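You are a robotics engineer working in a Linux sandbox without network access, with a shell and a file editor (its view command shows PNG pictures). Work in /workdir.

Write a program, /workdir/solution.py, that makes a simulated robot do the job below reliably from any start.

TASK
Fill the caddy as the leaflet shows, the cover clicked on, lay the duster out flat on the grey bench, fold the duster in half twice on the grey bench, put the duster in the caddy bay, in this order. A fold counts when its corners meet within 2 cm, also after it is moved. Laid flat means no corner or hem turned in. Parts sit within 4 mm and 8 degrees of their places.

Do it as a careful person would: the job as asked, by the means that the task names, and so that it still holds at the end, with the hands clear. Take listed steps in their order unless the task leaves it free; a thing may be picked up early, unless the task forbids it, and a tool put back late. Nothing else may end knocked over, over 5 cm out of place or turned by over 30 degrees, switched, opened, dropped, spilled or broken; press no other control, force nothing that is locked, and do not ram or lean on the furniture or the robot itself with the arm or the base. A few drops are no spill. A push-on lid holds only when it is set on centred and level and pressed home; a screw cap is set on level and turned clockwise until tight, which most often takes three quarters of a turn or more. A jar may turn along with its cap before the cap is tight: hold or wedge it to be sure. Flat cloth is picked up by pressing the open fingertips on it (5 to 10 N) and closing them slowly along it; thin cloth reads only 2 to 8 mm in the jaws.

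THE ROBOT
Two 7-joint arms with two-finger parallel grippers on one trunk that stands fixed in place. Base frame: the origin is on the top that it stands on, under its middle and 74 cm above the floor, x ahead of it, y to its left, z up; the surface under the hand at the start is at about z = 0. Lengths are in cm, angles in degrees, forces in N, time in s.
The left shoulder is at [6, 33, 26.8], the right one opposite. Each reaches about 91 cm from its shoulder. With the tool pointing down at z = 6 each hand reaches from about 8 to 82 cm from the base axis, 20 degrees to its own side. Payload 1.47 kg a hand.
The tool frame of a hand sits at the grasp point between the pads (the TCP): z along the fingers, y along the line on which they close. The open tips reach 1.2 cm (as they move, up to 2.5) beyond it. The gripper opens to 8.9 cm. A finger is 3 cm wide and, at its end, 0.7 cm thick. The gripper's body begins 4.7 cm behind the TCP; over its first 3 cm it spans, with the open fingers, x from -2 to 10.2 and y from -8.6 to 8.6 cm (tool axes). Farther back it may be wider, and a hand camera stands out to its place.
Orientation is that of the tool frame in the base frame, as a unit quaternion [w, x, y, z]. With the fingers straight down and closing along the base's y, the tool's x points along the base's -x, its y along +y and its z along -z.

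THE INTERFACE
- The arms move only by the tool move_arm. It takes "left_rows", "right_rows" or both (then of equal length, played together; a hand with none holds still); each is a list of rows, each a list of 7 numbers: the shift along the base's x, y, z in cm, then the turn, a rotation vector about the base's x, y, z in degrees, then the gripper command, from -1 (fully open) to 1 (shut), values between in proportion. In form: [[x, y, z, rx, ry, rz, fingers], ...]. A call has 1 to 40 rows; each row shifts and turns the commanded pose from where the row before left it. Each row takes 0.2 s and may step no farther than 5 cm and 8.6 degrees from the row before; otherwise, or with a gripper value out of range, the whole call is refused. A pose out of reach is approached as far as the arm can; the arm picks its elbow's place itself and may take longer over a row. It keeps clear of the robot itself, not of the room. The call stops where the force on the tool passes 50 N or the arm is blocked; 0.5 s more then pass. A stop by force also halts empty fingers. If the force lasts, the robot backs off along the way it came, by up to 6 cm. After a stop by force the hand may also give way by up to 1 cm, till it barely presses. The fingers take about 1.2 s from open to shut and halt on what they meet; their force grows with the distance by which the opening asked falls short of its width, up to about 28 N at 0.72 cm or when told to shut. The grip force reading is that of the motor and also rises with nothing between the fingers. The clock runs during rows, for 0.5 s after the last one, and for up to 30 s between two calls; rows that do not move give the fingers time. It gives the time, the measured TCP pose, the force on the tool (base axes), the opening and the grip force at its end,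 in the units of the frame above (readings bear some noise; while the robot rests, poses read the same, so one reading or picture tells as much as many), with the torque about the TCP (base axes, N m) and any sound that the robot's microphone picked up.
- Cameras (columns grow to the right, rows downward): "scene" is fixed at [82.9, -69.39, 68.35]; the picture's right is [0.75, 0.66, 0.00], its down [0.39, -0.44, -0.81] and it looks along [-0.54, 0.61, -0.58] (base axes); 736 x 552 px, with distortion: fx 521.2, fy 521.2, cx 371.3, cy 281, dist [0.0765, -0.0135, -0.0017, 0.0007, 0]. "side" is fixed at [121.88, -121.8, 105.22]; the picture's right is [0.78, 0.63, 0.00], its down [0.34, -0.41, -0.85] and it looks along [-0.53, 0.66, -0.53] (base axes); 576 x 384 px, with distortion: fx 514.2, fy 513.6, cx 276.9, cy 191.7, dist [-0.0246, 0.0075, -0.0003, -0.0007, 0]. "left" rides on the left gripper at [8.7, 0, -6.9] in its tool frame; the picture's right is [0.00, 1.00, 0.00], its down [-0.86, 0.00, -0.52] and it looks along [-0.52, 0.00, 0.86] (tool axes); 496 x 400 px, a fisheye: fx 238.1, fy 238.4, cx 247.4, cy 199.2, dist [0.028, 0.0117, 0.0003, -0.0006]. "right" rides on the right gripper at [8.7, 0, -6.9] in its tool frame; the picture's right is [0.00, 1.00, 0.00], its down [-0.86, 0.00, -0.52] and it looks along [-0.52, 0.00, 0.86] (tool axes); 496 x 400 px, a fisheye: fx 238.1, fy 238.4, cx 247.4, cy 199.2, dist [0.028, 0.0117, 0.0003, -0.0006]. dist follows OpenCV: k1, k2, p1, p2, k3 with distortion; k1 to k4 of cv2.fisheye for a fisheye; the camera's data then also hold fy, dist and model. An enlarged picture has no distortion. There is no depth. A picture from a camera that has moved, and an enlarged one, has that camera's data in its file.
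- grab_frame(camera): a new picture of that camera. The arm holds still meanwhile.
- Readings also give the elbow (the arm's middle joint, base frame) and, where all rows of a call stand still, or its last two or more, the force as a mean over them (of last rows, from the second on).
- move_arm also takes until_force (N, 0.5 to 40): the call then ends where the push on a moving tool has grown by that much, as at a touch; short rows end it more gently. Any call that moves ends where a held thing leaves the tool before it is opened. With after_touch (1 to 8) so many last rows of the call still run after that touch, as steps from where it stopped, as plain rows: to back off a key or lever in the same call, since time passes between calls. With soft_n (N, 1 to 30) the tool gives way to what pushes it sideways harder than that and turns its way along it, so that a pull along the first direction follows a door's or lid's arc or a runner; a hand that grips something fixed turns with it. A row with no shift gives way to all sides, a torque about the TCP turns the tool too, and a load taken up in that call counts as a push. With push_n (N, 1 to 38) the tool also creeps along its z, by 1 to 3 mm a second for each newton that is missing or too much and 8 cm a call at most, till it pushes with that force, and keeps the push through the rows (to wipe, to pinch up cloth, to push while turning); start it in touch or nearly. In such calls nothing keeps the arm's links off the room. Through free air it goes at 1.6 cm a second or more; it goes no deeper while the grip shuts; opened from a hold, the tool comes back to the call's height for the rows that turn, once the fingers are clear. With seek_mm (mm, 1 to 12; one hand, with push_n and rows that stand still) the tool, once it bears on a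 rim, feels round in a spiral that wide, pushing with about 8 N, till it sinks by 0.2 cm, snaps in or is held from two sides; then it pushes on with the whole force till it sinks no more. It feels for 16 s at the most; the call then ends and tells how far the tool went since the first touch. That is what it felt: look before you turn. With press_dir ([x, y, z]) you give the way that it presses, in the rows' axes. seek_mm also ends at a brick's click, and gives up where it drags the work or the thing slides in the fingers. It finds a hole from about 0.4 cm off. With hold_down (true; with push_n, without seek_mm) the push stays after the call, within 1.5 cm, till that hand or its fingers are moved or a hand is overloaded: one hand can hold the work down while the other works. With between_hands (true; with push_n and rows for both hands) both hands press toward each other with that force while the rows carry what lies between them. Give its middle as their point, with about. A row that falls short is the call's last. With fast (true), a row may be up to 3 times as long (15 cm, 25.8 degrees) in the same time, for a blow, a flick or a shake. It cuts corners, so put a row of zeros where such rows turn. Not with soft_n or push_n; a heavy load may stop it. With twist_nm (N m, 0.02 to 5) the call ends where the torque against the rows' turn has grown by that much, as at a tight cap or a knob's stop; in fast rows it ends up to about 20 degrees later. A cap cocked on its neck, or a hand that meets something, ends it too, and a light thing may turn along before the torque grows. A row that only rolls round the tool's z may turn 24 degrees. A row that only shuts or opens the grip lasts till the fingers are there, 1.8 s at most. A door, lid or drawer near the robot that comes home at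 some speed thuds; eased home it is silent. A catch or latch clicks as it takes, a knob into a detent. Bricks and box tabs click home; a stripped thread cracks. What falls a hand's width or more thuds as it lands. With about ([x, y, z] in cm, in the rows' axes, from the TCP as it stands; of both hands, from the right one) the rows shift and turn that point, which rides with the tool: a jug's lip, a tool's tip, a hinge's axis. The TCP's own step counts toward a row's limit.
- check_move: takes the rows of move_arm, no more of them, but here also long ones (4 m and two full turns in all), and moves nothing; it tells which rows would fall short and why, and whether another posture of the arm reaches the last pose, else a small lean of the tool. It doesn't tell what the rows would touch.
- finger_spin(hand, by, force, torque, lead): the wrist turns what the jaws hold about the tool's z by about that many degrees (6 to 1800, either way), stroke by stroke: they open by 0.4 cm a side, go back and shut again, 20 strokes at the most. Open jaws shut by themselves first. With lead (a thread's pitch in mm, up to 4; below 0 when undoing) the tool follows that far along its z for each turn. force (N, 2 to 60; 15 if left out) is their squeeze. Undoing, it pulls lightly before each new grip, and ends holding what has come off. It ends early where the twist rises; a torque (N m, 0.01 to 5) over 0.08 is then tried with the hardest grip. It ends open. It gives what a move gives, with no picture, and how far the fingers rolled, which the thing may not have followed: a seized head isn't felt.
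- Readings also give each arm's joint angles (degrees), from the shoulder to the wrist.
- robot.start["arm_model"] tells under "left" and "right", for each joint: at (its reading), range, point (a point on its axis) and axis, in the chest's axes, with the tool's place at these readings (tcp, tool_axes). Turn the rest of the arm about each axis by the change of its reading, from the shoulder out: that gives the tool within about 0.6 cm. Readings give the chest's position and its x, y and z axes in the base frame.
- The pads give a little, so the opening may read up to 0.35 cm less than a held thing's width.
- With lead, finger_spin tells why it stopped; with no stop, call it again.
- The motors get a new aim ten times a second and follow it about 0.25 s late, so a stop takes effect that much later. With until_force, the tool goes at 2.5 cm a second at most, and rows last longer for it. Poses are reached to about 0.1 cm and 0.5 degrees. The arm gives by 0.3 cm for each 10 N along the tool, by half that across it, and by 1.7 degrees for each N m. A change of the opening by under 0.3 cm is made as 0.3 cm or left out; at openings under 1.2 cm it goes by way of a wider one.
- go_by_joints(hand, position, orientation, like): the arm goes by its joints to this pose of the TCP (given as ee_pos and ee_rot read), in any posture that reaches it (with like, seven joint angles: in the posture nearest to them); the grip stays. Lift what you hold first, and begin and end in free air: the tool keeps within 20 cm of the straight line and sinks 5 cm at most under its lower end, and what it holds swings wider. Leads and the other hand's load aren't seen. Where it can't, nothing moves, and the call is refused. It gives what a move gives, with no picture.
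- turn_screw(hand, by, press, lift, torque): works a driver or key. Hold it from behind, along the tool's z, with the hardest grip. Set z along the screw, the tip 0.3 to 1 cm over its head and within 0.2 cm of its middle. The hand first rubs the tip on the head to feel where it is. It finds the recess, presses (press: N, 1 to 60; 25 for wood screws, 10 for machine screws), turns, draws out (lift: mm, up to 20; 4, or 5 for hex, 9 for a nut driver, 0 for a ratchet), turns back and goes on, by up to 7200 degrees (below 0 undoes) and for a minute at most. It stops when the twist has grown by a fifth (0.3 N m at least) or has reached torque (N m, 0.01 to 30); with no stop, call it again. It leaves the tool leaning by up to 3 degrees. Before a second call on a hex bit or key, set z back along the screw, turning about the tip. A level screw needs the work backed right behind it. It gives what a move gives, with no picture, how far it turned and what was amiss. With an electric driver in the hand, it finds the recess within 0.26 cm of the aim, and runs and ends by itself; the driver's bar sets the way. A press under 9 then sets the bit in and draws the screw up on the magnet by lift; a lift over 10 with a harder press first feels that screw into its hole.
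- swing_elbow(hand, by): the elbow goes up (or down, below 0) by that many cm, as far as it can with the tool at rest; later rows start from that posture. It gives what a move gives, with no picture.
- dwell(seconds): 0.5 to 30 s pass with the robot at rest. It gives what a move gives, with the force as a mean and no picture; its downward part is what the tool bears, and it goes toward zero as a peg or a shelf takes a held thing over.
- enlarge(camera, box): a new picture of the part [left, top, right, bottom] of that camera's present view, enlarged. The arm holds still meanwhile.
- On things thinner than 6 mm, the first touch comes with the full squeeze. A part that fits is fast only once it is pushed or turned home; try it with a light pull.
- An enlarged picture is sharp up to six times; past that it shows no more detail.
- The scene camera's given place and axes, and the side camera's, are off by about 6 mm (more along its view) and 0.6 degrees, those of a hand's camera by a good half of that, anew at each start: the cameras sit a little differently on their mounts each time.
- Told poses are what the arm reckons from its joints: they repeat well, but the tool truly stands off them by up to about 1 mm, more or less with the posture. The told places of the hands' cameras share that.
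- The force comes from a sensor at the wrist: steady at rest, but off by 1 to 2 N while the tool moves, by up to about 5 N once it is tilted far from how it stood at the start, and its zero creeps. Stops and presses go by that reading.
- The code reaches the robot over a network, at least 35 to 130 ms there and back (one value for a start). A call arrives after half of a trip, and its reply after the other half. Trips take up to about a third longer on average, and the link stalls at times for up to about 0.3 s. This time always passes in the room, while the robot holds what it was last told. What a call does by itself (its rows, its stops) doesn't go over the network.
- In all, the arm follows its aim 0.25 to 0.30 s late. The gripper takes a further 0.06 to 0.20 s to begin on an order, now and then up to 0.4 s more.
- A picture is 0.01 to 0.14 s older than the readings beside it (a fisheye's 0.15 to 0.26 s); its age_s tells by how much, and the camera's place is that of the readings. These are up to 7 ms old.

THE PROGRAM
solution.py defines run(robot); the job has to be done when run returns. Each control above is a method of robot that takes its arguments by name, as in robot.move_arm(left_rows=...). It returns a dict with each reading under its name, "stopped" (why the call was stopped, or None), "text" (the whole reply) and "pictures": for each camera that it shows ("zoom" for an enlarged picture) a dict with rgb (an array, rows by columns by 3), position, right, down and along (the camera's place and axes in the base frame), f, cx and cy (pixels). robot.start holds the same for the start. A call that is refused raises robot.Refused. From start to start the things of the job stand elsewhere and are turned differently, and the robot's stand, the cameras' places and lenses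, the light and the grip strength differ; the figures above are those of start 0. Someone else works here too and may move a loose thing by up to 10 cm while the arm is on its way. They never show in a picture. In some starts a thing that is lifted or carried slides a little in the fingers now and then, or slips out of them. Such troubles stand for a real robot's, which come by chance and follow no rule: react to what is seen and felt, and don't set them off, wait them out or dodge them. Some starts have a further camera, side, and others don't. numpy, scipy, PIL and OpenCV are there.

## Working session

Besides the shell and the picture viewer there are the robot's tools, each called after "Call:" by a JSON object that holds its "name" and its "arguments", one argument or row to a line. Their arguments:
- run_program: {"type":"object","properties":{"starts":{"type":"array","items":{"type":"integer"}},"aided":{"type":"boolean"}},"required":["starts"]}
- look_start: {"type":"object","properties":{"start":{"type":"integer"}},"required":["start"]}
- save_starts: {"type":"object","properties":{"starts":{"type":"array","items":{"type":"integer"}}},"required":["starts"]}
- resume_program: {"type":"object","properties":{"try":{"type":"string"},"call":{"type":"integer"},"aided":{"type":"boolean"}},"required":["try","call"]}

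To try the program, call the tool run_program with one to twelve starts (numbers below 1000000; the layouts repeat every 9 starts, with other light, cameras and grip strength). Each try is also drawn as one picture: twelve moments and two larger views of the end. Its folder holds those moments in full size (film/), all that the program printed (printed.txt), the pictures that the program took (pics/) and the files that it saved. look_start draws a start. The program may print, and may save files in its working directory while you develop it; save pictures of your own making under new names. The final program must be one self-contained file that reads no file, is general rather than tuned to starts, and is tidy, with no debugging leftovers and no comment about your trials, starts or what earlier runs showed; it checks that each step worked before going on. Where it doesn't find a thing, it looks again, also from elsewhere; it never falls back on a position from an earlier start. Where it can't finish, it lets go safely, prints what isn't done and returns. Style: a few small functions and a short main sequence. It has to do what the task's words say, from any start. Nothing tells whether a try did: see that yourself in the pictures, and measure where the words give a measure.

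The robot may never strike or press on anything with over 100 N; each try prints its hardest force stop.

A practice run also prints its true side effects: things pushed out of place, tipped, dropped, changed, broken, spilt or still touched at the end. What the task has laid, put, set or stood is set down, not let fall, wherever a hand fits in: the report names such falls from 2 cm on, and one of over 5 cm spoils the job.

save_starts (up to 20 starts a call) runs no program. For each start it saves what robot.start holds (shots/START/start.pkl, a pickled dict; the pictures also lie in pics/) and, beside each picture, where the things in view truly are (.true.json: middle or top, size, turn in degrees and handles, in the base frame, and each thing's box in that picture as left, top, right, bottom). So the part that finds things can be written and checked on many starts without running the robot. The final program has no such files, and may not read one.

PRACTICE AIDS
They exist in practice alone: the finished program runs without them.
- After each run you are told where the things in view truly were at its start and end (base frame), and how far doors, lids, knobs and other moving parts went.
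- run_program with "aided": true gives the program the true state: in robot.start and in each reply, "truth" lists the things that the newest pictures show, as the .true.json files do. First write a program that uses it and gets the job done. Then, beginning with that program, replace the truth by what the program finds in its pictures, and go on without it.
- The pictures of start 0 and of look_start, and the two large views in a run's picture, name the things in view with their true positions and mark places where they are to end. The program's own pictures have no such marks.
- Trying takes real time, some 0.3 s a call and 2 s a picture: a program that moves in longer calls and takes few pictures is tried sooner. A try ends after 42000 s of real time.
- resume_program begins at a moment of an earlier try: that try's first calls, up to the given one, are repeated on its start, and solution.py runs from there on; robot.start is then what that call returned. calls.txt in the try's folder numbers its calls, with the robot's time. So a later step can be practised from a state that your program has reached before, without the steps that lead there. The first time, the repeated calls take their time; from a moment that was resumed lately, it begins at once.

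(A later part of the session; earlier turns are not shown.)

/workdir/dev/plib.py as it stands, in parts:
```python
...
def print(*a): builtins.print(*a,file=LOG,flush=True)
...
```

```bash
cd /workdir && python3 dev/ev4.py '069*' | sed -E 's/  CA/\n CA/g; s/  F2/\n F2/g; s/ 3D [0-9.]+//g; s/ w[0-9.]+//g; s/ o0\.[0-9]+//g' | cut -c1-110
```

```text
201  A 0.4,0.4 F1  0.8, 0.1  0.9, 0.1
 F2   0.7, 0.1|  0.3, 1.1| -0.1,-0.7| MAX 1.9 z0.3,0.8,1.1,2.3
 F2 F2  0.7, 0.1|  0.3, 1.1| -0.1,-0.7| MAX 1.9 z0.3,0.8,1.1,2.3
 F2 in1.4  0.7, 0.0|  0.5, 0.1|  0.1,-1.2| MAX 1.4 z0.3,1.0,1.8,4.3
 F2 pat1.4  0.7, 0.0|  0.4, 0.8|  0.2,-0.9| MAX 1.8 z0.3,0.8,1.1,2.4
 F2 in2.8  0.8,-0.2|  0.6,-0.1|  0.4,-1.4| MAX 1.5 z0.3,0.8,1.7,4.8
 F2 pat2.8  0.7,-0.1|  0.4, 0.8|  0.4,-1.1| MAX 1.8 z0.3,0.8,0.9,2.4
 CA A  0.3,-0.1|  0.3, 0.7|  0.1,-1.3| MAX 1.9 z0.9,1.6,2.4,3.1
 CA mid  0.4,-0.1|  0.3, 0.7|  0.2,-1.3| MAX 1.9 z0.9,1.6,2.4,3.1
 CA wedge  0.3, 0.9| -0.0, 1.3| -0.1,-0.1| MAX 1.4 z1.6,3.0,3.4,4.7
 CA mid  0.7, 0.9|  0.3, 1.6|  0.4,-0.1| MAX 1.7 z0.9,1.5,2.3,3.2
 CA alongv  0.4, 0.4|  0.3, 0.4|  0.3,-0.4| MAX 0.9 z0.9,1.8,2.3,4.3
 CA mid  0.5, 0.5|  0.2, 1.3|  0.4,-0.3| MAX 1.6 z0.9,1.6,1.9,3.2
 CA base  0.4,-0.5|  0.1, 0.0|  0.5,-0.8| MAX 0.9 z0.9,1.4,1.7,4.2
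 CA mid  0.3, 0.2| -0.1, 1.1|  0.3,-0.4| MAX 1.6 z0.9,1.5,1.9,3.3
 CA v-only  0.3,-0.4| -0.1, 0.1|  0.4,-0.8| MAX 0.9 z0.9,1.4,1.5,4.2
 CA mid  0.3, 0.2|  0.0, 1.1|  0.4,-0.5| MAX 1.6 z0.9,1.5,1.8,3.3
 CA near  0.1,-0.1| -0.2, 0.5|  0.5,-0.3| MAX 1.1 z0.9,1.4,1.5,3.6
 CA far  0.0,-0.3| -0.3, 0.3|  0.4,-0.6| MAX 1.1 z0.9,1.5,1.6,3.5
 CA mid  0.0,-0.4| -0.3, 0.5|  0.3,-0.9| MAX 1.6 z0.9,1.5,1.8,3.2
 CA base2  0.2,-0.3| -0.1, 0.1|  0.8,-0.7| MAX 1.3 z0.9,1.9,1.9,5.3
 CA mid  0.1,-0.1| -0.3, 1.0|  0.2,-0.5| MAX 1.6 z0.9,1.5,1.7,3.2
 CA near2  0.0,-0.1| -0.5, 0.2|  1.1, 0.1| MAX 1.6 z0.9,1.5,1.4,4.0
202  B 0.4,0.4 F1  0.7,-0.2  0.5,-0.3
 F2   0.7,-0.2|  0.4, 0.8|  0.5,-1.1| MAX 1.9 z0.3,0.9,1.4,2.1
 F2 F2  0.7,-0.2|  0.4, 0.8|  0.5,-1.1| MAX 1.9 z0.3,0.9,1.4,2.1
 F2 in1.4  0.8,-0.2|  0.6, 0.1|  0.6,-1.3| MAX 1.4 z0.4,1.0,1.4,4.4
 F2 pat1.4  0.8,-0.1|  0.5, 0.7|  0.8,-1.2| MAX 1.9 z0.3,0.9,1.3,2.6
 F2 in2.8  0.7,-0.8|  0.6,-0.2|  0.7,-1.0| MAX 1.2 z0.3,1.2,1.6,4.8
 F2 pat2.8  0.7,-0.5|  0.5, 0.4|  0.9,-1.4| MAX 1.8 z0.3,0.8,0.9,2.7
 CA A  0.4,-0.2|  0.1, 1.0|  0.3,-1.1| MAX 2.1 z0.9,1.6,2.0,3.4
 CA mid  0.4,-0.2|  0.1, 1.0|  0.4,-1.2| MAX 2.2 z0.9,1.6,2.0,3.4
 CA near  0.3,-0.3| -0.2, 0.7|  0.6,-1.2| MAX 2.1 z0.9,1.3,3.2,3.4
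 CA mid  0.4,-0.2| -0.2, 0.9|  0.5,-1.2| MAX 2.2 z0.9,1.6,2.4,3.4
 CA far  0.3,-0.2| -0.7,-0.0|  0.4,-0.9| MAX 1.4 z0.9,1.5,2.4,3.4
 CA mid  0.4,-0.2| -0.3, 0.5|  0.5,-1.2| MAX 1.9 z0.9,1.6,2.3,3.3
 CA wedge  0.2, 0.0| -0.3, 0.6|  0.5,-0.9| MAX 1.7 z1.0,2.0,3.1,3.9
 CA mid  0.4,-0.2| -0.1, 0.6|  0.5,-1.2| MAX 1.9 z0.9,1.6,2.3,3.4
 CA alongv  0.5, 0.0| -0.2, 0.5|  1.0,-1.0| MAX 1.9 z1.0,1.6,3.0,3.4
 CA mid  0.5,-0.1| -0.1, 0.7|  0.9,-1.2| MAX 2.1 z0.9,1.5,2.4,3.4
 CA base  0.5,-0.1| -0.3,-0.0|  1.3,-1.1| MAX 1.9 z0.9,1.5,2.4,3.5
 CA mid  0.5,-0.1| -0.0, 0.3|  1.1,-1.2| MAX 1.9 z0.9,1.5,2.2,3.5
 CA v-only  0.5, 0.0| -0.2,-0.0|  1.1,-1.2| MAX 1.8 z0.9,1.5,2.1,4.1
 CA mid  0.4,-0.1| -0.1, 0.4|  1.1,-1.2| MAX 2.0 z0.9,1.5,2.0,3.6
 CA base2  0.5,-0.1| -0.1, 0.1|  1.2,-1.1| MAX 1.8 z0.9,1.4,2.0,4.8
 CA mid  0.5, 0.0| -0.0, 0.6|  1.3,-1.0| MAX 2.1 z0.9,1.5,2.0,3.5
 CA near2  0.6, 0.0|  0.0, 0.0|  1.6,-1.0| MAX 1.9 z0.9,1.4,2.0,4.1
 CA mid  0.4, 0.0| -0.1, 0.7|  1.3,-1.1| MAX 2.3 z0.9,1.5,2.0,3.7
203  A 0.4,0.4 F1  0.5, 0.7  0.7, 0.3
 F2   0.5, 0.6| -0.1, 1.8| -0.5, 0.2| MAX 1.8 z0.3,0.8,1.2,2.2
 F2 F2  0.5, 0.6| -0.1, 1.8| -0.5, 0.2| MAX 1.8 z0.3,0.8,1.2,2.2
 F2 in1.4  0.6, 0.1|  0.1, 0.1| -0.4,-0.7| MAX 1.3 z0.4,1.2,1.8,4.1
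 F2 pat1.4  0.6, 0.4| -0.1, 1.3| -0.2,-0.2| MAX 1.5 z0.3,0.9,0.8,2.3
 F2 in2.8  0.8,-0.8|  0.2,-0.3| -0.0,-0.8| MAX 1.1 z0.4,1.4,1.5,4.9
 F2 pat2.8  0.4, 0.2| -0.2, 1.1| -0.2,-0.5| MAX 1.6 z0.3,0.8,0.6,2.3
 CA A  0.2, 0.5| -0.2, 1.6| -1.1,-0.2| MAX 2.0 z1.0,1.6,1.6,2.8
 CA mid  0.2, 0.4| -0.3, 1.5| -1.1,-0.3| MAX 1.9 z1.0,1.6,1.6,2.8
 CA wedge -0.0, 0.4| -0.2, 1.2| -0.8, 0.0| MAX 1.3 z1.2,1.9,1.9,3.4
 CA mid  0.2, 0.5| -0.1, 1.7| -0.8, 0.2| MAX 1.7 z1.1,1.7,1.7,2.9
 CA alongv -0.0, 0.2| -0.5, 0.6| -0.8,-0.3| MAX 0.9 z0.9,1.4,1.8,3.7
 CA mid -0.0, 0.4| -0.6, 1.4| -0.8,-0.1| MAX 1.5 z1.1,1.6,1.6,2.9
 CA base -0.2,-0.1| -0.9, 0.2| -0.7,-0.5| MAX 0.9 z0.9,1.5,1.3,4.0
 CA mid -0.1, 0.2| -0.7, 1.2| -0.7,-0.2| MAX 1.3 z1.0,1.6,1.5,2.9
 CA v-only -0.2,-0.1| -0.8, 0.2| -0.6,-0.3| MAX 0.9 z0.9,1.5,1.3,3.8
 CA mid -0.2, 0.1| -0.8, 1.1| -0.8,-0.2| MAX 1.4 z1.0,1.6,1.5,2.9
 CA near -0.3,-0.0| -1.1, 0.3| -0.4,-0.1| MAX 1.2 z0.9,1.6,1.2,3.3
 CA mid -0.2, 0.1| -0.8, 1.2| -0.4,-0.0| MAX 1.5 z1.0,1.5,1.4,2.8
 CA far -0.2, 0.1| -0.8, 0.4| -0.3,-0.0| MAX 0.9 z0.9,1.4,1.0,3.3
 CA mid -0.3,-0.0| -0.9, 1.1| -0.4,-0.3| MAX 1.6 z1.0,1.6,1.4,2.8
 CA base2 -0.2,-0.1| -0.9, 0.2|  0.0,-0.3| MAX 1.1 z0.9,1.6,1.3,4.2
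 CA mid -0.2, 0.1| -0.8, 1.2|  0.0,-0.2| MAX 1.7 z0.9,1.5,1.2,2.9
 CA near2 -0.1,-0.0| -0.8, 0.3|  0.4, 0.0| MAX 1.3 z0.9,1.5,0.9,3.6
 CA mid -0.2,-0.0| -0.7, 1.3|  0.2, 0.0| MAX 1.5 z0.9,1.5,1.1,2.9
204  A 0.4,0.4 F1  0.6, 0.5  1.0, 0.5
 F2   0.6, 0.5|  0.1, 0.9|  0.2,-1.3| MAX 2.2 z0.3,0.9,1.3,2.1
 F2 F2  0.6, 0.5|  0.1, 0.9|  0.2,-1.3| MAX 2.2 z0.3,0.9,1.3,2.1
 F2 in1.4  0.7,-0.1|  0.3, 0.2|  0.3,-1.6| MAX 1.7 z0.4,1.3,2.0,3.9
 F2 pat1.4  0.7, 0.5|  0.3, 0.8|  0.4,-1.5| MAX 2.2 z0.3,0.8,1.3,2.1
 F2 in2.8  0.6,-0.5|  0.3, 0.1|  0.5,-1.5| MAX 1.6 z0.5,1.3,1.8,4.6
 F2 pat2.8  0.5, 0.5|  0.2, 0.8|  0.4,-1.5| MAX 2.3 z0.3,0.8,1.3,2.3
 CA A  0.4, 0.5|  0.6, 0.6|  1.0,-2.0| MAX 2.6 z1.0,1.6,2.3,3.3
 CA mid  0.5, 0.4|  0.5, 0.6|  1.1,-1.9| MAX 2.6 z1.0,1.7,2.3,3.3
 CA v-only  0.4, 0.0|  0.5, 0.0|  0.8,-1.7| MAX 1.8 z0.9,1.5,2.2,3.8
 CA mid  0.4, 0.3|  0.4, 0.5|  0.9,-1.9| MAX 2.4 z1.0,1.6,2.1,3.3
 CA near  0.3, 0.3|  0.3, 0.3|  0.8,-1.7| MAX 2.0 z0.9,1.4,2.0,2.9
 CA mid  0.4, 0.4|  0.3, 0.6|  0.7,-1.8| MAX 2.4 z0.9,1.5,2.1,3.0
 CA far  0.3, 0.0|  0.2, 0.0|  0.7,-1.9| MAX 2.0 z0.9,1.4,2.1,3.6
 CA mid  0.4, 0.3|  0.2, 0.5|  0.8,-2.0| MAX 2.5 z0.9,1.5,2.1,3.1
 CA wedge  0.2,-0.1|  0.1, 0.1|  0.8,-1.8| MAX 2.0 z0.9,1.5,2.1,3.6
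 CA mid  0.3, 0.0|  0.2, 0.3|  0.7,-1.8| MAX 2.1 z0.9,1.5,2.1,3.4
 CA alongv  0.3, 0.0|  0.3, 0.0|  1.5,-1.5| MAX 2.1 z0.9,1.4,2.0,3.6
 CA mid  0.3, 0.0|  0.2, 0.3|  1.3,-1.6| MAX 2.2 z0.9,1.5,2.0,3.2
 CA base  0.4, 0.0|  0.2, 0.0|  1.6,-1.4| MAX 2.1 z0.9,1.5,2.1,3.7
 CA mid  0.4, 0.1|  0.3, 0.4|  1.6,-1.4| MAX 2.2 z0.9,1.5,2.0,3.3
 CA near2  0.4, 0.0|  0.4, 0.0|  2.3,-1.0| MAX 2.5 z0.8,1.3,2.1,3.5
 CA mid  0.5, 0.1|  0.3, 0.5|  1.9,-1.4| MAX 2.5 z0.9,1.4,1.9,3.0
 CA base2  0.3,-0.1|  0.1, 0.0|  1.8,-1.0| MAX 2.0 z0.9,1.4,2.0,3.9
 CA mid  0.3, 0.1|  0.1, 0.6|  1.7,-1.2| MAX 2.4 z0.9,1.4,1.9,3.2
205  B 0.5,0.5 F1  0.7, 0.0  0.5,-0.1
 F2   0.7, 0.0| -0.0, 1.5|  0.1,-0.1| MAX 1.7 z0.3,1.0,1.1,2.1
 F2 F2  0.7, 0.0| -0.0, 1.5|  0.1,-0.1| MAX 1.7 z0.3,1.0,1.1,2.1
 F2 in1.4  0.6,-0.4|  0.1, 0.1|  0.2,-0.3| MAX 0.7 z0.5,1.5,1.5,4.1
 F2 pat1.4  0.5, 0.0|  0.1, 1.3|  0.4,-0.3| MAX 1.6 z0.3,0.9,0.6,2.1
 F2 in2.8  0.6, 0.2|  0.2, 0.5|  0.6, 0.4| MAX 0.7 z0.7,1.8,1.0,4.4
 F2 pat2.8  0.5, 0.0|  0.2, 1.2|  0.6,-0.3| MAX 1.6 z0.3,0.9,0.5,2.1
 CA B  0.0,-0.1|  0.2, 1.0|  0.3,-1.5| MAX 2.5 z0.9,1.5,1.8,2.9
 CA mid  0.0,-0.1|  0.1, 1.0|  0.4,-1.3| MAX 2.3 z0.9,1.5,1.7,2.8
 CA alongv  0.1,-0.2| -0.4,-0.0|  0.5,-1.0| MAX 1.3 z0.9,1.5,2.0,3.4
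 CA mid  0.2,-0.1| -0.0, 1.1|  0.6,-0.9| MAX 2.1 z0.9,1.5,1.6,2.7
 CA base  0.1, 0.0| -0.1, 0.5|  0.6,-0.5| MAX 1.2 z0.9,1.5,1.2,3.1
 CA mid  0.1, 0.0| -0.1, 1.2|  0.6,-0.7| MAX 2.0 z0.9,1.5,1.4,2.6
 CA v-only  0.1, 0.1| -0.1, 0.6|  0.6,-0.3| MAX 1.1 z1.1,1.7,1.1,3.0
 CA mid  0.1, 0.0| -0.1, 1.3|  0.6,-0.6| MAX 2.0 z0.9,1.5,1.3,2.5
 CA near  0.1, 0.0| -0.3, 0.5|  0.8,-0.4| MAX 1.4 z0.9,1.4,0.9,2.8
 CA mid  0.1, 0.0| -0.0, 1.4|  0.8,-0.5| MAX 2.1 z0.9,1.5,1.2,2.7
 CA far  0.1, 0.0| -0.0, 0.6|  0.8,-0.3| MAX 1.2 z1.0,1.6,0.9,2.9
 CA mid  0.1,-0.1| -0.0, 1.2|  0.8,-0.7| MAX 2.1 z0.9,1.5,1.2,2.7
 CA wedge  0.0, 0.0| -0.2, 0.6|  0.7,-0.4| MAX 1.3 z1.0,1.6,0.9,2.9
 CA mid  0.0,-0.1| -0.1, 1.3|  0.6,-0.6| MAX 2.0 z0.9,1.5,1.2,2.6
 CA near2  0.0, 0.0| -0.3, 0.5|  1.1, 0.0| MAX 1.5 z0.9,1.5,0.9,2.9
 CA mid  0.1, 0.1| -0.0, 1.4|  1.1,-0.2| MAX 1.9 z0.9,1.5,1.1,2.6
 CA base2  0.1, 0.0| -0.0, 0.6|  1.3, 0.2| MAX 1.4 z1.0,1.6,0.9,3.0
 CA mid  0.1, 0.0| -0.0, 1.4|  1.2, 0.0| MAX 1.8 z0.9,1.5,1.0,2.6
206  B 0.6,0.4 F1  0.6, 0.1  1.0,-0.0
 F2   0.6, 0.1|  0.9, 0.6|  0.4,-1.0| MAX 1.6 z0.3,1.1,1.8,2.4
 F2 F2  0.6, 0.1|  0.9, 0.6|  0.4,-1.0| MAX 1.6 z0.3,1.1,1.8,2.4
 F2 in1.4  0.6, 0.0|  0.8, 0.1|  0.3,-0.5| MAX 0.8 z0.5,1.3,2.0,4.3
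 F2 pat1.4  0.7, 0.1|  0.9, 0.6|  0.6,-1.0| MAX 1.6 z0.3,1.0,1.5,2.7
 F2 in2.8  0.6,-0.5|  0.8, 0.0|  0.4,-0.5| MAX 0.8 z0.6,1.3,1.8,5.1
 F2 pat2.8  0.7,-0.2|  0.8, 0.3|  0.7,-1.3| MAX 1.6 z0.3,1.0,1.4,2.8
 CA A  0.4, 0.3|  0.7, 0.8|  0.9,-1.2| MAX 2.0 z0.9,1.5,2.1,3.3
 CA mid  0.4, 0.3|  0.7, 0.7|  0.9,-1.2| MAX 1.9 z0.9,1.6,2.2,3.4
 CA v-only  0.4, 0.1|  0.7,-0.0|  0.7,-1.2| MAX 1.4 z0.9,1.5,2.1,4.2
 CA mid  0.4, 0.2|  0.6, 0.6|  0.7,-1.2| MAX 1.8 z0.9,1.6,2.2,3.5
 CA near  0.3, 0.1|  0.1, 0.1|  0.8,-1.2| MAX 1.5 z0.9,1.6,2.2,3.6
 CA mid  0.3, 0.1|  0.3, 0.2|  0.8,-1.3| MAX 1.6 z0.9,1.6,2.2,3.4
 CA far  0.3,-0.0|  0.3,-0.0|  1.0,-1.3| MAX 1.6 z0.9,1.6,2.2,3.7
 CA mid  0.3, 0.1|  0.3, 0.1|  1.0,-1.4| MAX 1.7 z0.9,1.6,2.2,3.5
 CA wedge  0.5,-0.1|  0.3,-0.0|  0.7,-1.3| MAX 1.5 z0.9,1.5,2.0,4.4
 CA mid  0.4,-0.1|  0.4, 0.3|  0.8,-1.3| MAX 1.6 z0.9,1.6,2.1,3.6
 CA alongv  0.4,-0.0|  0.3,-0.0|  2.5,-2.6| MAX 3.6 z0.9,1.6,2.1,3.7
 CA mid  0.5,-0.0|  0.4, 0.1|  2.5,-2.9| MAX 3.8 z0.9,1.5,2.1,3.2
 CA base  0.5,-0.0|  0.5,-0.0|  2.8,-2.8| MAX 4.0 z0.9,1.4,2.0,3.3
 CA mid  0.5,-0.0|  0.5, 0.2|  2.6,-2.9| MAX 3.9 z0.9,1.5,2.0,3.2
 CA near2  0.5,-0.0|  0.7,-0.0|  3.5,-2.0| MAX 4.0 z0.9,1.3,1.8,1.8
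 CA mid  0.7,-0.1|  0.8, 0.1|  3.0,-2.9| MAX 4.2 z0.9,1.4,2.0,2.9
 CA base2  0.7,-0.0|  0.7,-0.0|  3.2,-2.5| MAX 4.1 z0.9,1.4,2.0,3.3
 CA mid  0.7,-0.0|  0.7, 0.1|  3.1,-2.7| MAX 4.1 z0.9,1.5,2.1,3.0
207  A 0.4,0.4 F1  0.6, 0.4  1.1, 0.3
 F2   0.7, 0.4|  0.2, 1.0| -0.4,-0.9| MAX 2.0 z0.3,0.9,1.3,2.3
 F2 F2  0.7, 0.4|  0.2, 1.0| -0.4,-0.9| MAX 2.0 z0.3,0.9,1.3,2.3
 F2 in1.4  0.6,-0.0|  0.2,-0.1| -0.4,-1.6| MAX 1.8 z0.3,1.1,2.1,4.5
 F2 pat1.4  0.7, 0.2|  0.1, 0.7| -0.1,-1.1| MAX 1.8 z0.3,0.9,1.2,2.1
 F2 in2.8  0.7,-0.6|  0.1,-0.1|  0.0,-0.8| MAX 0.9 z0.4,1.3,1.8,4.7
 F2 pat2.8  0.7, 0.1|  0.1, 0.7|  0.1,-1.2| MAX 1.9 z0.3,0.8,1.0,2.3
 CA B  0.4, 0.8|  0.2, 1.2| -1.1,-0.4| MAX 2.1 z0.9,1.3,1.7,2.8
 CA mid  0.3, 0.8| -0.0, 1.2| -1.1,-0.5| MAX 2.0 z0.9,1.3,1.7,2.8
 CA alongv -0.0, 0.6| -0.3, 0.6| -1.0,-0.4| MAX 1.4 z0.9,1.3,2.0,3.4
 CA mid -0.0, 0.7| -0.3, 1.0| -1.1,-0.3| MAX 1.5 z0.9,1.3,1.8,2.9
 CA base  0.1, 0.5| -0.4, 0.5| -0.8,-0.4| MAX 1.3 z0.9,1.3,1.9,3.8
 CA mid  0.1, 0.6| -0.4, 1.1| -0.7,-0.3| MAX 1.4 z0.9,1.4,1.7,2.9
 CA v-only  0.1, 0.5| -0.5, 0.5| -0.7,-0.5| MAX 1.3 z0.9,1.2,1.8,3.7
 CA mid  0.1, 0.6| -0.4, 1.1| -0.6,-0.4| MAX 1.5 z0.9,1.4,1.7,2.9
 CA near  0.1, 0.5| -0.9, 0.5| -0.5,-0.2| MAX 1.0 z0.9,1.2,1.8,3.2
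 CA mid  0.1, 0.5| -0.6, 0.9| -0.5,-0.4| MAX 1.3 z0.9,1.4,1.8,2.9
 CA far  0.1, 0.5| -0.6, 0.6| -0.5,-0.2| MAX 0.9 z0.9,1.3,1.8,3.5
 CA mid -0.0, 0.5| -0.6, 0.8| -0.5,-0.6| MAX 1.4 z0.9,1.4,1.9,2.9
 CA wedge  0.1, 0.3| -0.5, 0.5| -0.5,-0.4| MAX 0.9 z0.9,1.4,1.9,3.6
 CA mid -0.0, 0.3| -0.5, 1.0| -0.4,-0.5| MAX 1.5 z0.9,1.4,1.8,2.8
 CA near2 -0.0, 0.1| -0.6, 0.1|  0.0,-0.3| MAX 0.7 z0.9,1.4,2.0,3.7
 CA mid  0.1, 0.2| -0.5, 0.7|  0.0,-0.3| MAX 1.1 z0.9,1.5,1.8,2.8
 CA base2  0.1,-0.1| -0.6, 0.1|  0.0,-0.6| MAX 0.9 z0.9,1.4,1.9,3.8
 CA mid  0.1, 0.0| -0.5, 0.7|  0.0,-0.4| MAX 1.2 z0.9,1.5,1.7,2.8
208  A 0.4,0.4 F1  0.6, 0.7  0.9, 0.5
208  A 0.4,0.4 F1  0.8,-0.0  0.4,-0.0
 F2   0.8, 0.1|  0.1, 0.7| -0.1,-1.1| MAX 1.8 z0.3,0.9,1.6,2.6
 F2 F2  0.8, 0.1|  0.1, 0.7| -0.1,-1.1| MAX 1.8 z0.3,0.9,1.6,2.6
 CA A  0.5, 0.0|  0.1, 0.4|  0.1,-1.5| MAX 1.9 z1.0,1.8,2.4,3.0
 CA mid  0.4, 0.0|  0.1, 0.4|  0.3,-1.5| MAX 1.9 z1.0,1.8,2.5,3.0
 CA alongv  0.2, 0.0| -0.4, 0.9| -0.1,-1.0| MAX 1.9 z1.0,2.3,4.0,4.3
 CA mid  0.4, 0.0|  0.2, 1.0|  0.4,-0.9| MAX 1.9 z1.1,1.8,2.9,3.1
 CA base  0.2, 0.0| -0.4, 0.9|  0.0,-1.0| MAX 1.9 z1.3,2.5,3.7,4.3
 CA mid  0.4, 0.1|  0.1, 1.0|  0.5,-0.9| MAX 1.9 z1.1,1.8,2.9,3.2
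 CA v-only  0.4, 0.0| -0.2, 0.8|  0.6,-0.9| MAX 1.9 z1.1,1.8,3.4,3.4
 CA mid  0.4, 0.0| -0.1, 0.9|  0.5,-0.9| MAX 1.9 z1.1,1.8,2.7,3.2
 CA near  0.4,-0.1| -0.3, 0.6|  0.5,-0.8| MAX 1.6 z1.0,1.9,3.4,3.5
 CA mid  0.4, 0.0| -0.1, 0.8|  0.6,-0.9| MAX 1.8 z1.0,1.7,2.6,3.1
 CA far  0.3, 0.0| -0.6, 0.6|  0.2,-0.9| MAX 1.7 z1.1,2.1,3.5,3.9
 CA mid  0.4, 0.0| -0.1, 0.7|  0.7,-1.1| MAX 2.0 z1.1,1.8,2.7,3.1
 CA wedge  0.2, 0.1| -0.7, 0.6|  0.0,-1.1| MAX 1.8 z1.2,2.4,3.7,4.3
 CA mid  0.4, 0.0| -0.1, 0.7|  0.7,-1.3| MAX 2.1 z1.1,1.8,2.7,3.2
 CA near2  0.5, 0.0| -0.1, 0.8|  1.0,-0.8| MAX 1.9 z1.4,2.3,3.5,3.5
 CA mid  0.4, 0.2|  0.1, 0.8|  0.9,-1.1| MAX 2.1 z1.1,1.8,2.6,3.0
 CA base2  0.3, 0.0| -0.1, 0.9|  1.1,-0.8| MAX 2.1 z1.2,1.9,3.5,3.5
 CA mid  0.4, 0.0|  0.1, 0.9|  0.9,-0.9| MAX 2.0 z1.1,1.8,2.7,3.1
209  A 0.5,0.5 F1  0.6, 0.2  0.5, 0.2
210  A 0.4,0.4 F1  0.8, 0.1  0.8, 0.1
 F2   0.8, 0.1|  0.2,-8.3|  4.1,-15.6| MAX 16.1 z0.3,0.8,2.6,0.3
211  A 0.4,0.4 F1  0.4, 0.4  1.0, 0.3
 F2   0.4, 0.4| -0.6,-7.9|  3.2,-17.0| MAX 17.6 z0.3,0.9,2.5,0.3
211  A 0.4,0.4 F1 -0.7, 1.0  0.7, 0.9
 F2  -0.6, 1.0| -0.5, 1.2| -0.4,-0.4| MAX 1.6 z0.3,0.9,2.1,2.7
 F2 F2 -0.6, 1.0| -0.5, 1.2| -0.4,-0.4| MAX 1.6 z0.3,0.9,2.1,2.7
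 F2 in1.4 -0.5,-0.0| -0.4, 0.3| -0.2,-1.1| MAX 1.4 z0.3,1.1,2.5,4.0
 F2 pat1.4 -0.6, 0.9| -0.5, 1.1| -0.2,-0.6| MAX 1.7 z0.3,0.8,1.9,2.6
 F2 in2.8 -0.5,-0.6| -0.3,-0.2| -0.2,-1.5| MAX 1.5 z0.3,1.4,2.5,5.2
 F2 pat2.8 -0.8, 0.8| -0.5, 1.0| -0.2,-0.7| MAX 1.7 z0.3,0.7,1.6,2.7
 CA A -1.3, 0.8| -1.0, 1.3| -0.6,-0.4| MAX 1.7 z1.0,1.4,2.2,2.9
 CA mid -1.2, 0.8| -1.0, 1.3| -0.8,-0.3| MAX 1.6 z1.0,1.4,2.2,2.9
 CA near -1.3, 0.5| -1.7, 0.6| -0.4,-0.0| MAX 1.8 z1.0,1.4,3.1,2.9
 CA mid -1.4, 0.8| -1.5, 1.2| -0.6,-0.0| MAX 1.9 z1.0,1.4,2.5,2.9
 CA far -1.3, 0.6| -1.7, 0.7| -0.5, 0.1| MAX 1.9 z1.1,1.3,2.9,3.2
 CA mid -1.4, 0.9| -1.7, 1.1| -0.6,-0.0| MAX 2.0 z1.0,1.4,2.6,3.0
 CA wedge -1.5, 0.7| -1.9, 0.8| -0.2, 0.2| MAX 2.1 z1.0,1.4,3.0,3.2
 CA mid -1.4, 1.1| -1.5, 1.5| -0.4, 0.3| MAX 2.1 z1.0,1.4,2.7,3.0
 CA alongv -1.9, 0.3| -2.3, 0.4| -0.2, 0.1| MAX 2.4 z1.0,1.4,3.1,3.6
 CA mid -1.6, 0.8| -1.7, 1.2| -0.4, 0.2| MAX 2.1 z1.0,1.4,2.7,3.0
 CA base -1.7, 0.3| -2.2, 0.4| -0.1,-0.0| MAX 2.3 z1.0,1.4,3.2,3.8
 CA mid -1.5, 0.8| -1.8, 1.1| -0.2, 0.2| MAX 2.1 z1.0,1.4,2.8,3.1
 CA v-only -1.6, 0.0| -2.3, 0.2| -0.1,-0.3| MAX 2.3 z1.0,1.5,3.3,3.9
 CA mid -1.5, 0.6| -1.7, 0.9| -0.1,-0.0| MAX 2.0 z1.0,1.4,2.7,3.1
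 CA base2 -1.6, 0.0| -2.4, 0.2|  0.1,-0.2| MAX 2.5 z0.9,1.5,3.4,4.1
 CA mid -1.5, 0.6| -1.9, 1.1|  0.1, 0.1| MAX 2.2 z1.0,1.4,2.7,3.2
 CA near2 -2.0,-0.1| -2.4, 0.1|  0.3,-0.1| MAX 2.7 z1.0,1.8,3.2,3.6
 CA mid -1.5, 0.6| -1.7, 0.9|  0.2, 0.0| MAX 2.1 z1.0,1.4,2.7,3.2
212  B 0.5,0.5 F1  0.8,-0.3  0.9,-0.3
 F2   0.9,-0.3|  0.6, 1.4|  0.2,-0.1| MAX 1.8 z0.3,0.8,1.1,1.9
 F2 F2  0.9,-0.3|  0.6, 1.4|  0.2,-0.1| MAX 1.8 z0.3,0.8,1.1,1.9
 F2 in1.4  0.9,-0.4|  0.6, 0.1|  0.4,-0.3| MAX 0.9 z0.4,1.4,1.4,3.7
 F2 pat1.4  0.8,-0.3|  0.6, 1.0|  0.6,-0.4| MAX 1.4 z0.3,0.9,0.5,2.1
 F2 in2.8  0.8,-0.3|  0.6, 0.1|  0.5, 0.2| MAX 0.8 z0.3,1.7,1.0,4.1
 F2 pat2.8  0.8, 0.0|  0.8, 1.2|  0.8,-0.2| MAX 1.4 z0.3,0.8,0.4,2.1
 CA B  1.5,-0.3|  2.8, 1.0|  2.9,-1.4| MAX 3.2 z0.9,1.0,0.9,2.1
 CA mid  1.6,-0.2|  2.8, 1.2|  3.0,-1.2| MAX 3.3 z0.9,1.0,0.9,2.1
 CA far  1.6,-0.0|  2.8, 0.6|  3.1,-0.7| MAX 3.2 z0.9,1.4,0.9,3.0
 CA mid  1.6,-0.2|  2.8, 1.2|  3.1,-1.2| MAX 3.4 z0.9,1.0,0.9,2.1
 CA wedge  1.6,-0.1|  2.6, 0.7|  3.2,-0.5| MAX 3.3 z0.9,1.3,0.9,2.9
 CA mid  1.5,-0.3|  2.7, 0.8|  3.0,-1.1| MAX 3.2 z0.9,1.1,0.9,2.0
 CA alongv  1.8,-0.3|  2.7, 0.3|  3.7,-0.5| MAX 3.7 z0.9,1.4,0.9,2.7
 CA mid  1.7,-0.2|  2.9, 1.1|  3.6,-0.8| MAX 3.7 z0.9,1.2,0.9,2.0
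 CA base  1.6,-0.0|  2.8, 0.6|  3.7,-0.2| MAX 3.7 z1.0,1.6,0.9,2.8
 CA mid  1.6,-0.1|  2.8, 1.3|  3.6,-0.6| MAX 3.7 z0.9,1.2,0.9,2.0
 CA v-only  1.5, 0.1|  2.7, 0.6|  3.6,-0.2| MAX 3.6 z1.1,1.6,0.9,2.8
 CA mid  1.5,-0.0|  2.7, 1.3|  3.5,-0.5| MAX 3.6 z0.9,1.2,0.9,2.0
 CA near  1.5, 0.1|  2.2, 0.6|  3.7, 0.0| MAX 3.7 z0.9,1.1,0.9,2.3
 CA mid  1.6, 0.1|  2.8, 1.6|  3.7,-0.5| MAX 3.7 z0.9,1.1,0.9,1.8
 CA near2  1.4, 0.0|  2.4, 0.6|  4.2, 0.3| MAX 4.2 z0.9,1.3,0.9,2.3
 CA mid  1.6, 0.2|  2.8, 1.7|  3.9,-0.3| MAX 3.9 z0.9,1.2,0.9,1.7
 CA base2  1.6, 0.1|  2.9, 0.6|  4.2, 0.4| MAX 4.2 z1.1,1.7,0.9,3.2
 CA mid  1.5, 0.1|  2.7, 1.6|  4.0,-0.2| MAX 4.0 z0.9,1.2,0.9,1.9
```

```bash
cd /workdir
cat dev/seq.sh; sh dev/seq.sh '069*' | cut -c1-330
```

```text
for d in runs/$1; do echo -n "${d#*start}: "; grep -E "SEE|PRINT|DID|BOX|CREASE" $d/log.txt | sed -E 's/.*SEE open ([0-9.]+).*/\1/; s/.*stray (.*)/(\1)/; s/.*DID spread/S/; s/.*DID fold_once/F1/; s/.*DID fold_again/F2/; s/.*DID carry/C/; s/.*CREASE 0(.*)/c\1/; s/.*: (.{1,14}).*/[\1]/' | tr '\n' ' '; echo; done
201: 0.29 (11.9) S 0.73 (inf) S 0.98 (0.7) F1 0.50 (0.6) F2 0.27 (0.7) c.020 0.27 (0.9) c.023 C 0.26 (1.2) c.040 
202: 0.29 (12.0) S 0.89 (2.1) S 0.91 (1.0) S 1.00 (0.3) F1 0.51 (0.7) F2 0.26 (0.8) c.014 0.26 (0.9) c.014 C 0.25 (1.1) c.019 
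203: [it slipped out] [it slipped out] 0.29 (12.3) S 0.73 (2.4) S 0.81 (2.7) S 1.00 (0.5) F1 0.51 (1.0) F2 0.27 (0.8) c.012 0.27 (1.0) c.011 C 0.26 (1.5) c.030 
204: 0.29 (11.6) S 0.74 (6.5) S 0.80 (4.2) S 1.00 (0.6) F1 0.52 (1.3) [the pinch miss] 0.51 (0.7) F2 0.27 (0.9) c.013 0.27 (1.1) c.013 C 0.25 (1.8) c.029 
205: 0.29 (12.3) S 0.78 (3.9) S 1.00 (0.6) F1 0.51 (0.7) F2 0.28 (1.1) c.023 0.27 (1.0) c.016 C 0.25 (0.6) c.017 
206: [the caddy has ] 0.29 (12.4) S 0.56 (2.8) S 0.48 (3.2) S 0.93 (2.4) S 0.99 (0.6) F1 0.51 (0.9) F2 0.27 (0.7) c.020 0.26 (0.8) c.016 C 0.25 (1.3) c.025 
207: 0.29 (12.0) S 0.74 (2.6) S 0.80 (2.5) S 1.00 (0.4) F1 0.52 (1.0) [the pinch miss] 0.50 (0.7) F2 0.27 (0.9) c.014 0.27 (1.0) c.014 C 0.26 (0.9) c.016 
208: 0.29 (12.4) S 0.78 (1.8) S 0.92 (1.4) S 1.00 (0.8) F1 0.52 (0.9) [the pinch miss] 0.50 (0.8) [the pinch miss] 0.49 (0.8) C 0.29 (3.6) S 0.37 (12.9) S 0.62 (7.7) S 0.98 (0.8) S 1.00 (0.5) F1 0.51 (0.6) F2 0.26 (0.7) c.015 [no safe way fo] 0.26 (0.9) c.015 C 0.25 (1.2) c.025 
209: 0.29 (12.3) S 0.49 (5.9) S 0.96 (2.6) S 0.99 (1.3) S 1.00 (0.4) F1 0.51 (0.8) [the pinch miss] 0.50 (0.8) [the pinch miss] 0.49 (0.9) C 0.34 (4.5) S 0.31 (1.9) S 0.30 (2.5) S 0.31 (2.6) C 
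210: [the eraser has] [the eraser nee] 0.29 (11.6) S 0.53 (5.9) S 0.64 (3.9) S 0.99 (1.1) S 0.99 (0.4) F1 0.51 (0.7) F2 0.32 (3.3) c.345 0.32 (3.3) c.346 C 0.35 (18.8) S 0.37 (inf) S 0.41 (inf) S 0.47 (20.5) S 0.47 (5.8) S 
211: 0.29 (11.6) S 0.82 (5.5) S 1.00 (0.5) F1 0.51 (0.9) F2 0.33 (2.7) c.371 0.33 (3.0) c.392 C 0.44 (2.2) S 0.56 (13.6) S 0.65 (3.7) S 1.00 (0.4) F1 0.50 (1.2) F2 0.27 (0.6) c.015 0.26 (0.8) c.018 C 0.26 (1.1) c.032 
212: [it slipped out] [the eraser has] [the eraser has] [the eraser has] [the eraser has] [the eraser has] [the eraser has] [the eraser nee] [the eraser is ] 0.29 (11.6) S 0.76 (3.3) S 0.93 (3.3) S 1.00 (0.6) F1 0.51 (0.8) F2 0.27 (1.0) c.030 0.27 (1.0) c.026 C 0.25 (0.9) c.015 
```

```bash
cd /workdir && cat > dev/pw.py <<'EOF'
# pinch widths of fold 2, with the hems' true offsets and the hold
import sys,glob,pickle,numpy as np
for d in sorted(sum((glob.glob('runs/'+g) for g in sys.argv[1:]),[])):
    try: E=pickle.load(open(d+'/events.pkl','rb'))
    except Exception: continue
    for e in E:
        if e['kind']=='pinch' and e['layers']==2 and e['truth']:
            (h,P),=e['stroke'].items(); tip=lambda w:w[0]+(np.sqrt(5.5**2-(w[2]/2-.9)**2)-3)*w[1][:,2]
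            a=(tip(P[3])-tip(P[2]))*(1,1,0); a/=np.linalg.norm(a); c=np.array(e['truth']['own_corners']); o=np.argsort(c@a)[:2]; o=o[np.argsort(c[o,2])]
            b=np.cross(a,[0,0,1.]); t=tip(P[2])
            print(d[5:8],d[14:],h[0],'w%.2f'%e['w'][h],'tilt %3.0f %3.0f'%(np.degrees(np.arcsin(P[2][1][:,2]@b)),np.degrees(np.arcsin(P[7][1][:,2]@b))),'cam %2.0f'%(P[2][1][:,0]@b),'ahead',a[:2].round(1),'corners',[(round((c[k]-t)@a,1).item(),round((c[k]-t)@b,1).item()) for k in o],'at',t[:2].round(0))
EOF
python3 dev/pw.py '069*' '063*' '062*'; diff dev/src_059/h_fold.py src/h_fold.py | head -80
```

```text
062 177 l w0.87 tilt -12 -12 cam  1 ahead [0. 1.] corners [(-3.3, -5.9), (-3.3, -7.0)] at [ 41. -12.]
062 178 l w0.88 tilt -12 -12 cam  1 ahead [0. 1.] corners [(-3.3, -5.8), (-3.2, -6.7)] at [ 41. -11.]
062 179 l w0.87 tilt -12 -12 cam  1 ahead [-0.  1.] corners [(-3.3, -6.5), (-2.9, -7.1)] at [40. -2.]
062 180 l w0.92 tilt -12 -12 cam  1 ahead [0. 1.] corners [(-3.3, -6.2), (-2.8, -7.1)] at [ 41. -12.]
062 181 l w0.91 tilt -24 -24 cam  1 ahead [-0.  1.] corners [(-2.9, -5.5), (-3.1, -7.1)] at [40. -9.]
062 182 l w0.85 tilt -12 -12 cam  1 ahead [0.8 0.6] corners [(-3.1, -6.3), (-3.0, -7.0)] at [28. -5.]
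062 183 l w1.01 tilt -24 -24 cam  1 ahead [0.7 0.7] corners [(-3.2, -6.2), (-2.9, -6.9)] at [31. -5.]
062 184 l w0.81 tilt -12 -12 cam  1 ahead [-0.  1.] corners [(-3.4, -6.3), (-3.0, -7.2)] at [ 40. -12.]
062 185 l w0.95 tilt -12 -12 cam  1 ahead [0. 1.] corners [(-3.4, -5.9), (-3.1, -6.7)] at [ 41. -11.]
062 186 l w1.00 tilt -12 -12 cam  1 ahead [0. 1.] corners [(-3.3, -5.8), (-3.5, -6.8)] at [ 41. -12.]
062 187 l w0.99 tilt -12 -12 cam  1 ahead [0. 1.] corners [(-3.0, -6.0), (-3.4, -7.0)] at [ 41. -11.]
062 188 l w0.76 tilt -12 -12 cam  1 ahead [-0.  1.] corners [(-3.3, -6.4), (-2.9, -7.4)] at [41. -2.]
063 189 l w0.96 tilt -12 -12 cam  1 ahead [0. 1.] corners [(-2.8, -5.8), (-3.4, -6.6)] at [ 41. -12.]
063 190 l w0.95 tilt -24 -24 cam  1 ahead [0. 1.] corners [(-2.9, -6.3), (-3.4, -7.0)] at [41. -9.]
063 191 l w1.07 tilt -24 -24 cam  1 ahead [0.7 0.7] corners [(-3.4, -5.8), (-3.4, -6.6)] at [31. -5.]
063 192 l w0.92 tilt -24 -24 cam  1 ahead [0.7 0.7] corners [(-3.1, -6.1), (-3.4, -6.9)] at [30. -5.]
063 193 l w0.80 tilt -12 -12 cam  1 ahead [0. 1.] corners [(-3.4, -6.1), (-3.2, -7.1)] at [ 40. -12.]
063 194 l w0.88 tilt -12 -12 cam  1 ahead [0. 1.] corners [(-3.6, -5.5), (-3.3, -6.5)] at [ 41. -12.]
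063 195 l w0.88 tilt -12 -12 cam  1 ahead [0. 1.] corners [(-3.3, -5.7), (-2.9, -6.8)] at [ 41. -12.]
063 196 l w0.87 tilt -12 -12 cam  1 ahead [0. 1.] corners [(-3.4, -6.1), (-3.2, -6.9)] at [ 41. -11.]
063 197 l w0.84 tilt -12 -12 cam  1 ahead [-0.  1.] corners [(-3.5, -6.1), (-3.0, -7.1)] at [40. -2.]
063 198 l w0.76 tilt -12 -12 cam  1 ahead [-0.  1.] corners [(-3.3, -5.8), (-2.8, -7.1)] at [ 41. -12.]
063 199 l w0.95 tilt -24 -24 cam  1 ahead [0. 1.] corners [(-3.5, -6.0), (-3.5, -6.9)] at [40. -8.]
063 200 l w0.91 tilt -12 -12 cam  1 ahead [0.8 0.6] corners [(-3.1, -6.6), (-3.3, -7.0)] at [27. -5.]
069 201 r w0.87 tilt   0  -0 cam -1 ahead [ 0.7 -0.7] corners [(-3.4, -6.3), (-3.3, -7.2)] at [24. 11.]
069 202 l w0.92 tilt -12 -12 cam  1 ahead [0. 1.] corners [(-3.2, -6.4), (-3.5, -6.9)] at [ 40. -12.]
069 203 l w0.96 tilt   0   0 cam  1 ahead [0.1 1. ] corners [(-3.3, -6.1), (-3.0, -6.8)] at [ 38. -13.]
069 204 l w4.45 tilt   0   0 cam  1 ahead [0.1 1. ] corners [(-3.3, -5.7), (-2.8, -6.7)] at [ 38. -14.]
069 204 l w0.73 tilt   0  -0 cam  1 ahead [0.1 1. ] corners [(-3.5, -5.9), (-3.3, -6.9)] at [ 38. -14.]
069 205 l w1.04 tilt -12 -12 cam  1 ahead [0. 1.] corners [(-3.3, -6.1), (-3.4, -6.6)] at [ 41. -11.]
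069 206 l w0.87 tilt -12 -12 cam  1 ahead [0.1 1. ] corners [(-3.2, -6.1), (-3.2, -7.1)] at [38. -2.]
069 207 l w4.47 tilt -24 -24 cam  1 ahead [-0.1  1. ] corners [(-3.1, -5.9), (-2.8, -6.9)] at [ 42. -10.]
069 207 l w0.92 tilt -24 -24 cam  1 ahead [-0.2  1. ] corners [(-2.8, -6.1), (-3.5, -6.9)] at [42. -9.]
069 208 l w4.44 tilt -24 -24 cam  1 ahead [-0.  1.] corners [(-3.3, -6.1), (-2.8, -7.0)] at [40. -9.]
069 208 l w4.48 tilt -24 -24 cam  1 ahead [-0.  1.] corners [(-3.4, -6.2), (-3.5, -7.0)] at [41. -8.]
069 208 l w0.92 tilt -24 -24 cam  1 ahead [0. 1.] corners [(-3.4, -6.4), (-3.4, -6.8)] at [40. -9.]
069 209 l w4.45 tilt -12 -12 cam  1 ahead [0.8 0.6] corners [(-3.3, -6.5), (-3.1, -6.9)] at [27. -5.]
069 209 l w4.48 tilt -12 -12 cam  1 ahead [0.8 0.6] corners [(-3.3, -6.6), (-3.3, -7.0)] at [27. -5.]
069 210 r w0.76 tilt   0   0 cam -1 ahead [ 0.7 -0.7] corners [(-3.4, -6.3), (-3.4, -7.0)] at [23. 12.]
069 211 l w0.71 tilt -24 -24 cam  1 ahead [-0.  1.] corners [(-3.3, -5.9), (-3.0, -6.9)] at [ 39. -12.]
069 211 l w0.97 tilt -12 -12 cam  1 ahead [-0.  1.] corners [(-3.3, -6.3), (-2.4, -7.0)] at [ 40. -12.]
069 212 l w1.08 tilt   0   0 cam  1 ahead [0.1 1. ] corners [(-3.1, -5.9), (-3.4, -6.8)] at [ 38. -13.]
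10c10,12
< SHORT = 5.1
---
> SHORT = 4.8
> INSET = 5.5
> SNUG = 1.3
14,16c16,17
< HALVE = [(-24, 16, 0, 0), (-12, 11.5, 15, 0), (-3, 3.5, 26, 0), (0, 1.3, 30, 0), (-.5, 2, 30, 3), (3, 7, 30, 3), (3, 16, 10, 3)]
< OVER_RIM = [(-14, 29, 0, 0), (-14, 11, 0, 0), (-8, 7, 0, 0), (-3.5, 5, 0, 0), (6, 4.4, 0, 0), (5.4, 2, 0, 0), (5.4, .8, 0, 0),
<             (2, 1.5, 0, 8.7), (2, 15, 0, 8.7)]
---
> OVER_RIM = [(-14, 29, 0, 0), (-14, 11, 0, 0), (-8, 7, 0, 0), (-3.5, 5, 0, 0), (5.1, 4.4, 0, 0), (4.5, 2, 0, 0), (4.5, .8, 0, 0),
>             (1.1, 1.5, 0, 8.7), (1.1, 15, 0, 8.7)]
146c147
<     for (side, tilt), later in product(HOLDS, (0, -12, 12)):
---
>     for (side, tilt), later, roll in product(HOLDS, (0, -12, 12), (45, 30)):
149,150c150,153
<         path += ways_along(spine, ahead, across(ahead, side, tilt + later), HALVE)
<         yield abs(tilt) / 25 + abs(later) / 12, path
---
>         path += ways_along(spine, ahead, across(ahead, side, tilt + later), [
>             (-24, 16, 0, 0), (-12, 11.5, roll / 2, 0), (-3, 3.5, roll, 0), (0, 1.3, roll, 0),
>             (-.5, 2, roll, 3), (3, 7, roll, 3), (3, 16, 10, 3)])
>         yield abs(tilt) / 25 + abs(later) / 12 + (45 - roll) / 7, path
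229c232
<     hem, outward = corners[3] + 4.2 * along, np.cross(UP, along)
---
>     hem, outward = corners[3] + INSET * along, np.cross(UP, along)
236c239,259
<             ways_along(p + axes @ BAY + 3.1 * frame[:, 1], frame[:, 0], across(frame[:, 0], *hold), OVER_RIM) for frame in frames])
---
>             ways_along(p + axes @ BAY + (6 - INSET) * frame[:, 1], frame[:, 0], across(frame[:, 0], *hold), OVER_RIM) for frame in frames])
> 
> 
> def nudges(eyes, corners):
>     """The strokes that could slide the duster's loose corners snug into a corner of the bay."""
>     p, axes = eyes.poses['caddy']
>     hems = unit(corners[0] + corners[1] - corners[2] - corners[3])
>     twist = (bearing(axes[:, 0]) - bearing(hems) + 45) % 90 - 45
>     start, ahead = corners.mean(0), turn(UP, twist) @ hems
>     end = at_height(p + axes @ BAY, 0) + (9.4 + SNUG) * (ahead + np.cross(ahead, UP)) + turn(UP, twist) @ (start - corners[0])
>     for hand, hold in product(HANDS, MILD):
>         path = ways_along(start, hems, across(hems, *hold), [(0, 18, 0, 6), (0, 5.5, 0, 6), (0, 1.5, 0, 6)])
>         yield abs(hold[1]) / 12, {hand: path + ways_along(end, ahead, across(ahead, *hold), [(0, 2.7, 0, 6), (0, 18, 0, 6)])}
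> 
> 
> def nudge(rig, options):
>     _, stroke = rig.take_up(options, ['caddy'])
>     rig.move(part(stroke, 1, 2))
>     rig.move(part(stroke, 2, 3), .5, until_force=3)
>     rig.move(part(stroke, 3, 4), .3, push_n=4, press_dir=[0, 0, -1])
>     rig.move(part(stroke, 4))
268,269c291,294
<     """Spreads the duster with both hands or, if it is folded or out of their reach, shakes it out with one."""
<     squares, options = lanes(eyes), []
---
>     """Spreads the duster with both hands. If it is folded, stays doubled or is out of their reach, one shakes it out."""
>     squares, options, areas = lanes(eyes), [], eyes.areas
>     areas.append(cv2.contourArea(outline[:, :2].astype(np.float32)) / SIDE ** 2)
>     doubled = folded or len(areas) > 3 and max(areas[-3:]) < min(max(areas[:-3]) + .08, .7)
271c296
<         if not folded and all(cost > 3 * doubt + 4 for cost, *_ in options):
---
>         if not doubled and all(cost > 3 * doubt + 4 for cost, *_ in options):
275a301
>         areas.clear()
281c307,309
<     outline, views = see_duster(eyes)
---
>     outline, views = see_duster(eyes, 1.8 if len(folds) == 2 else .3)
>     if len(folds) == 2:
>         outline = evenly(outline[ConvexHull(outline[:, :2]).vertices])
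287c315
<     if stray > slack or creased and rig.whim > 1:
---
>     if stray > slack or rig.whim > (1 if creased else 3):
```

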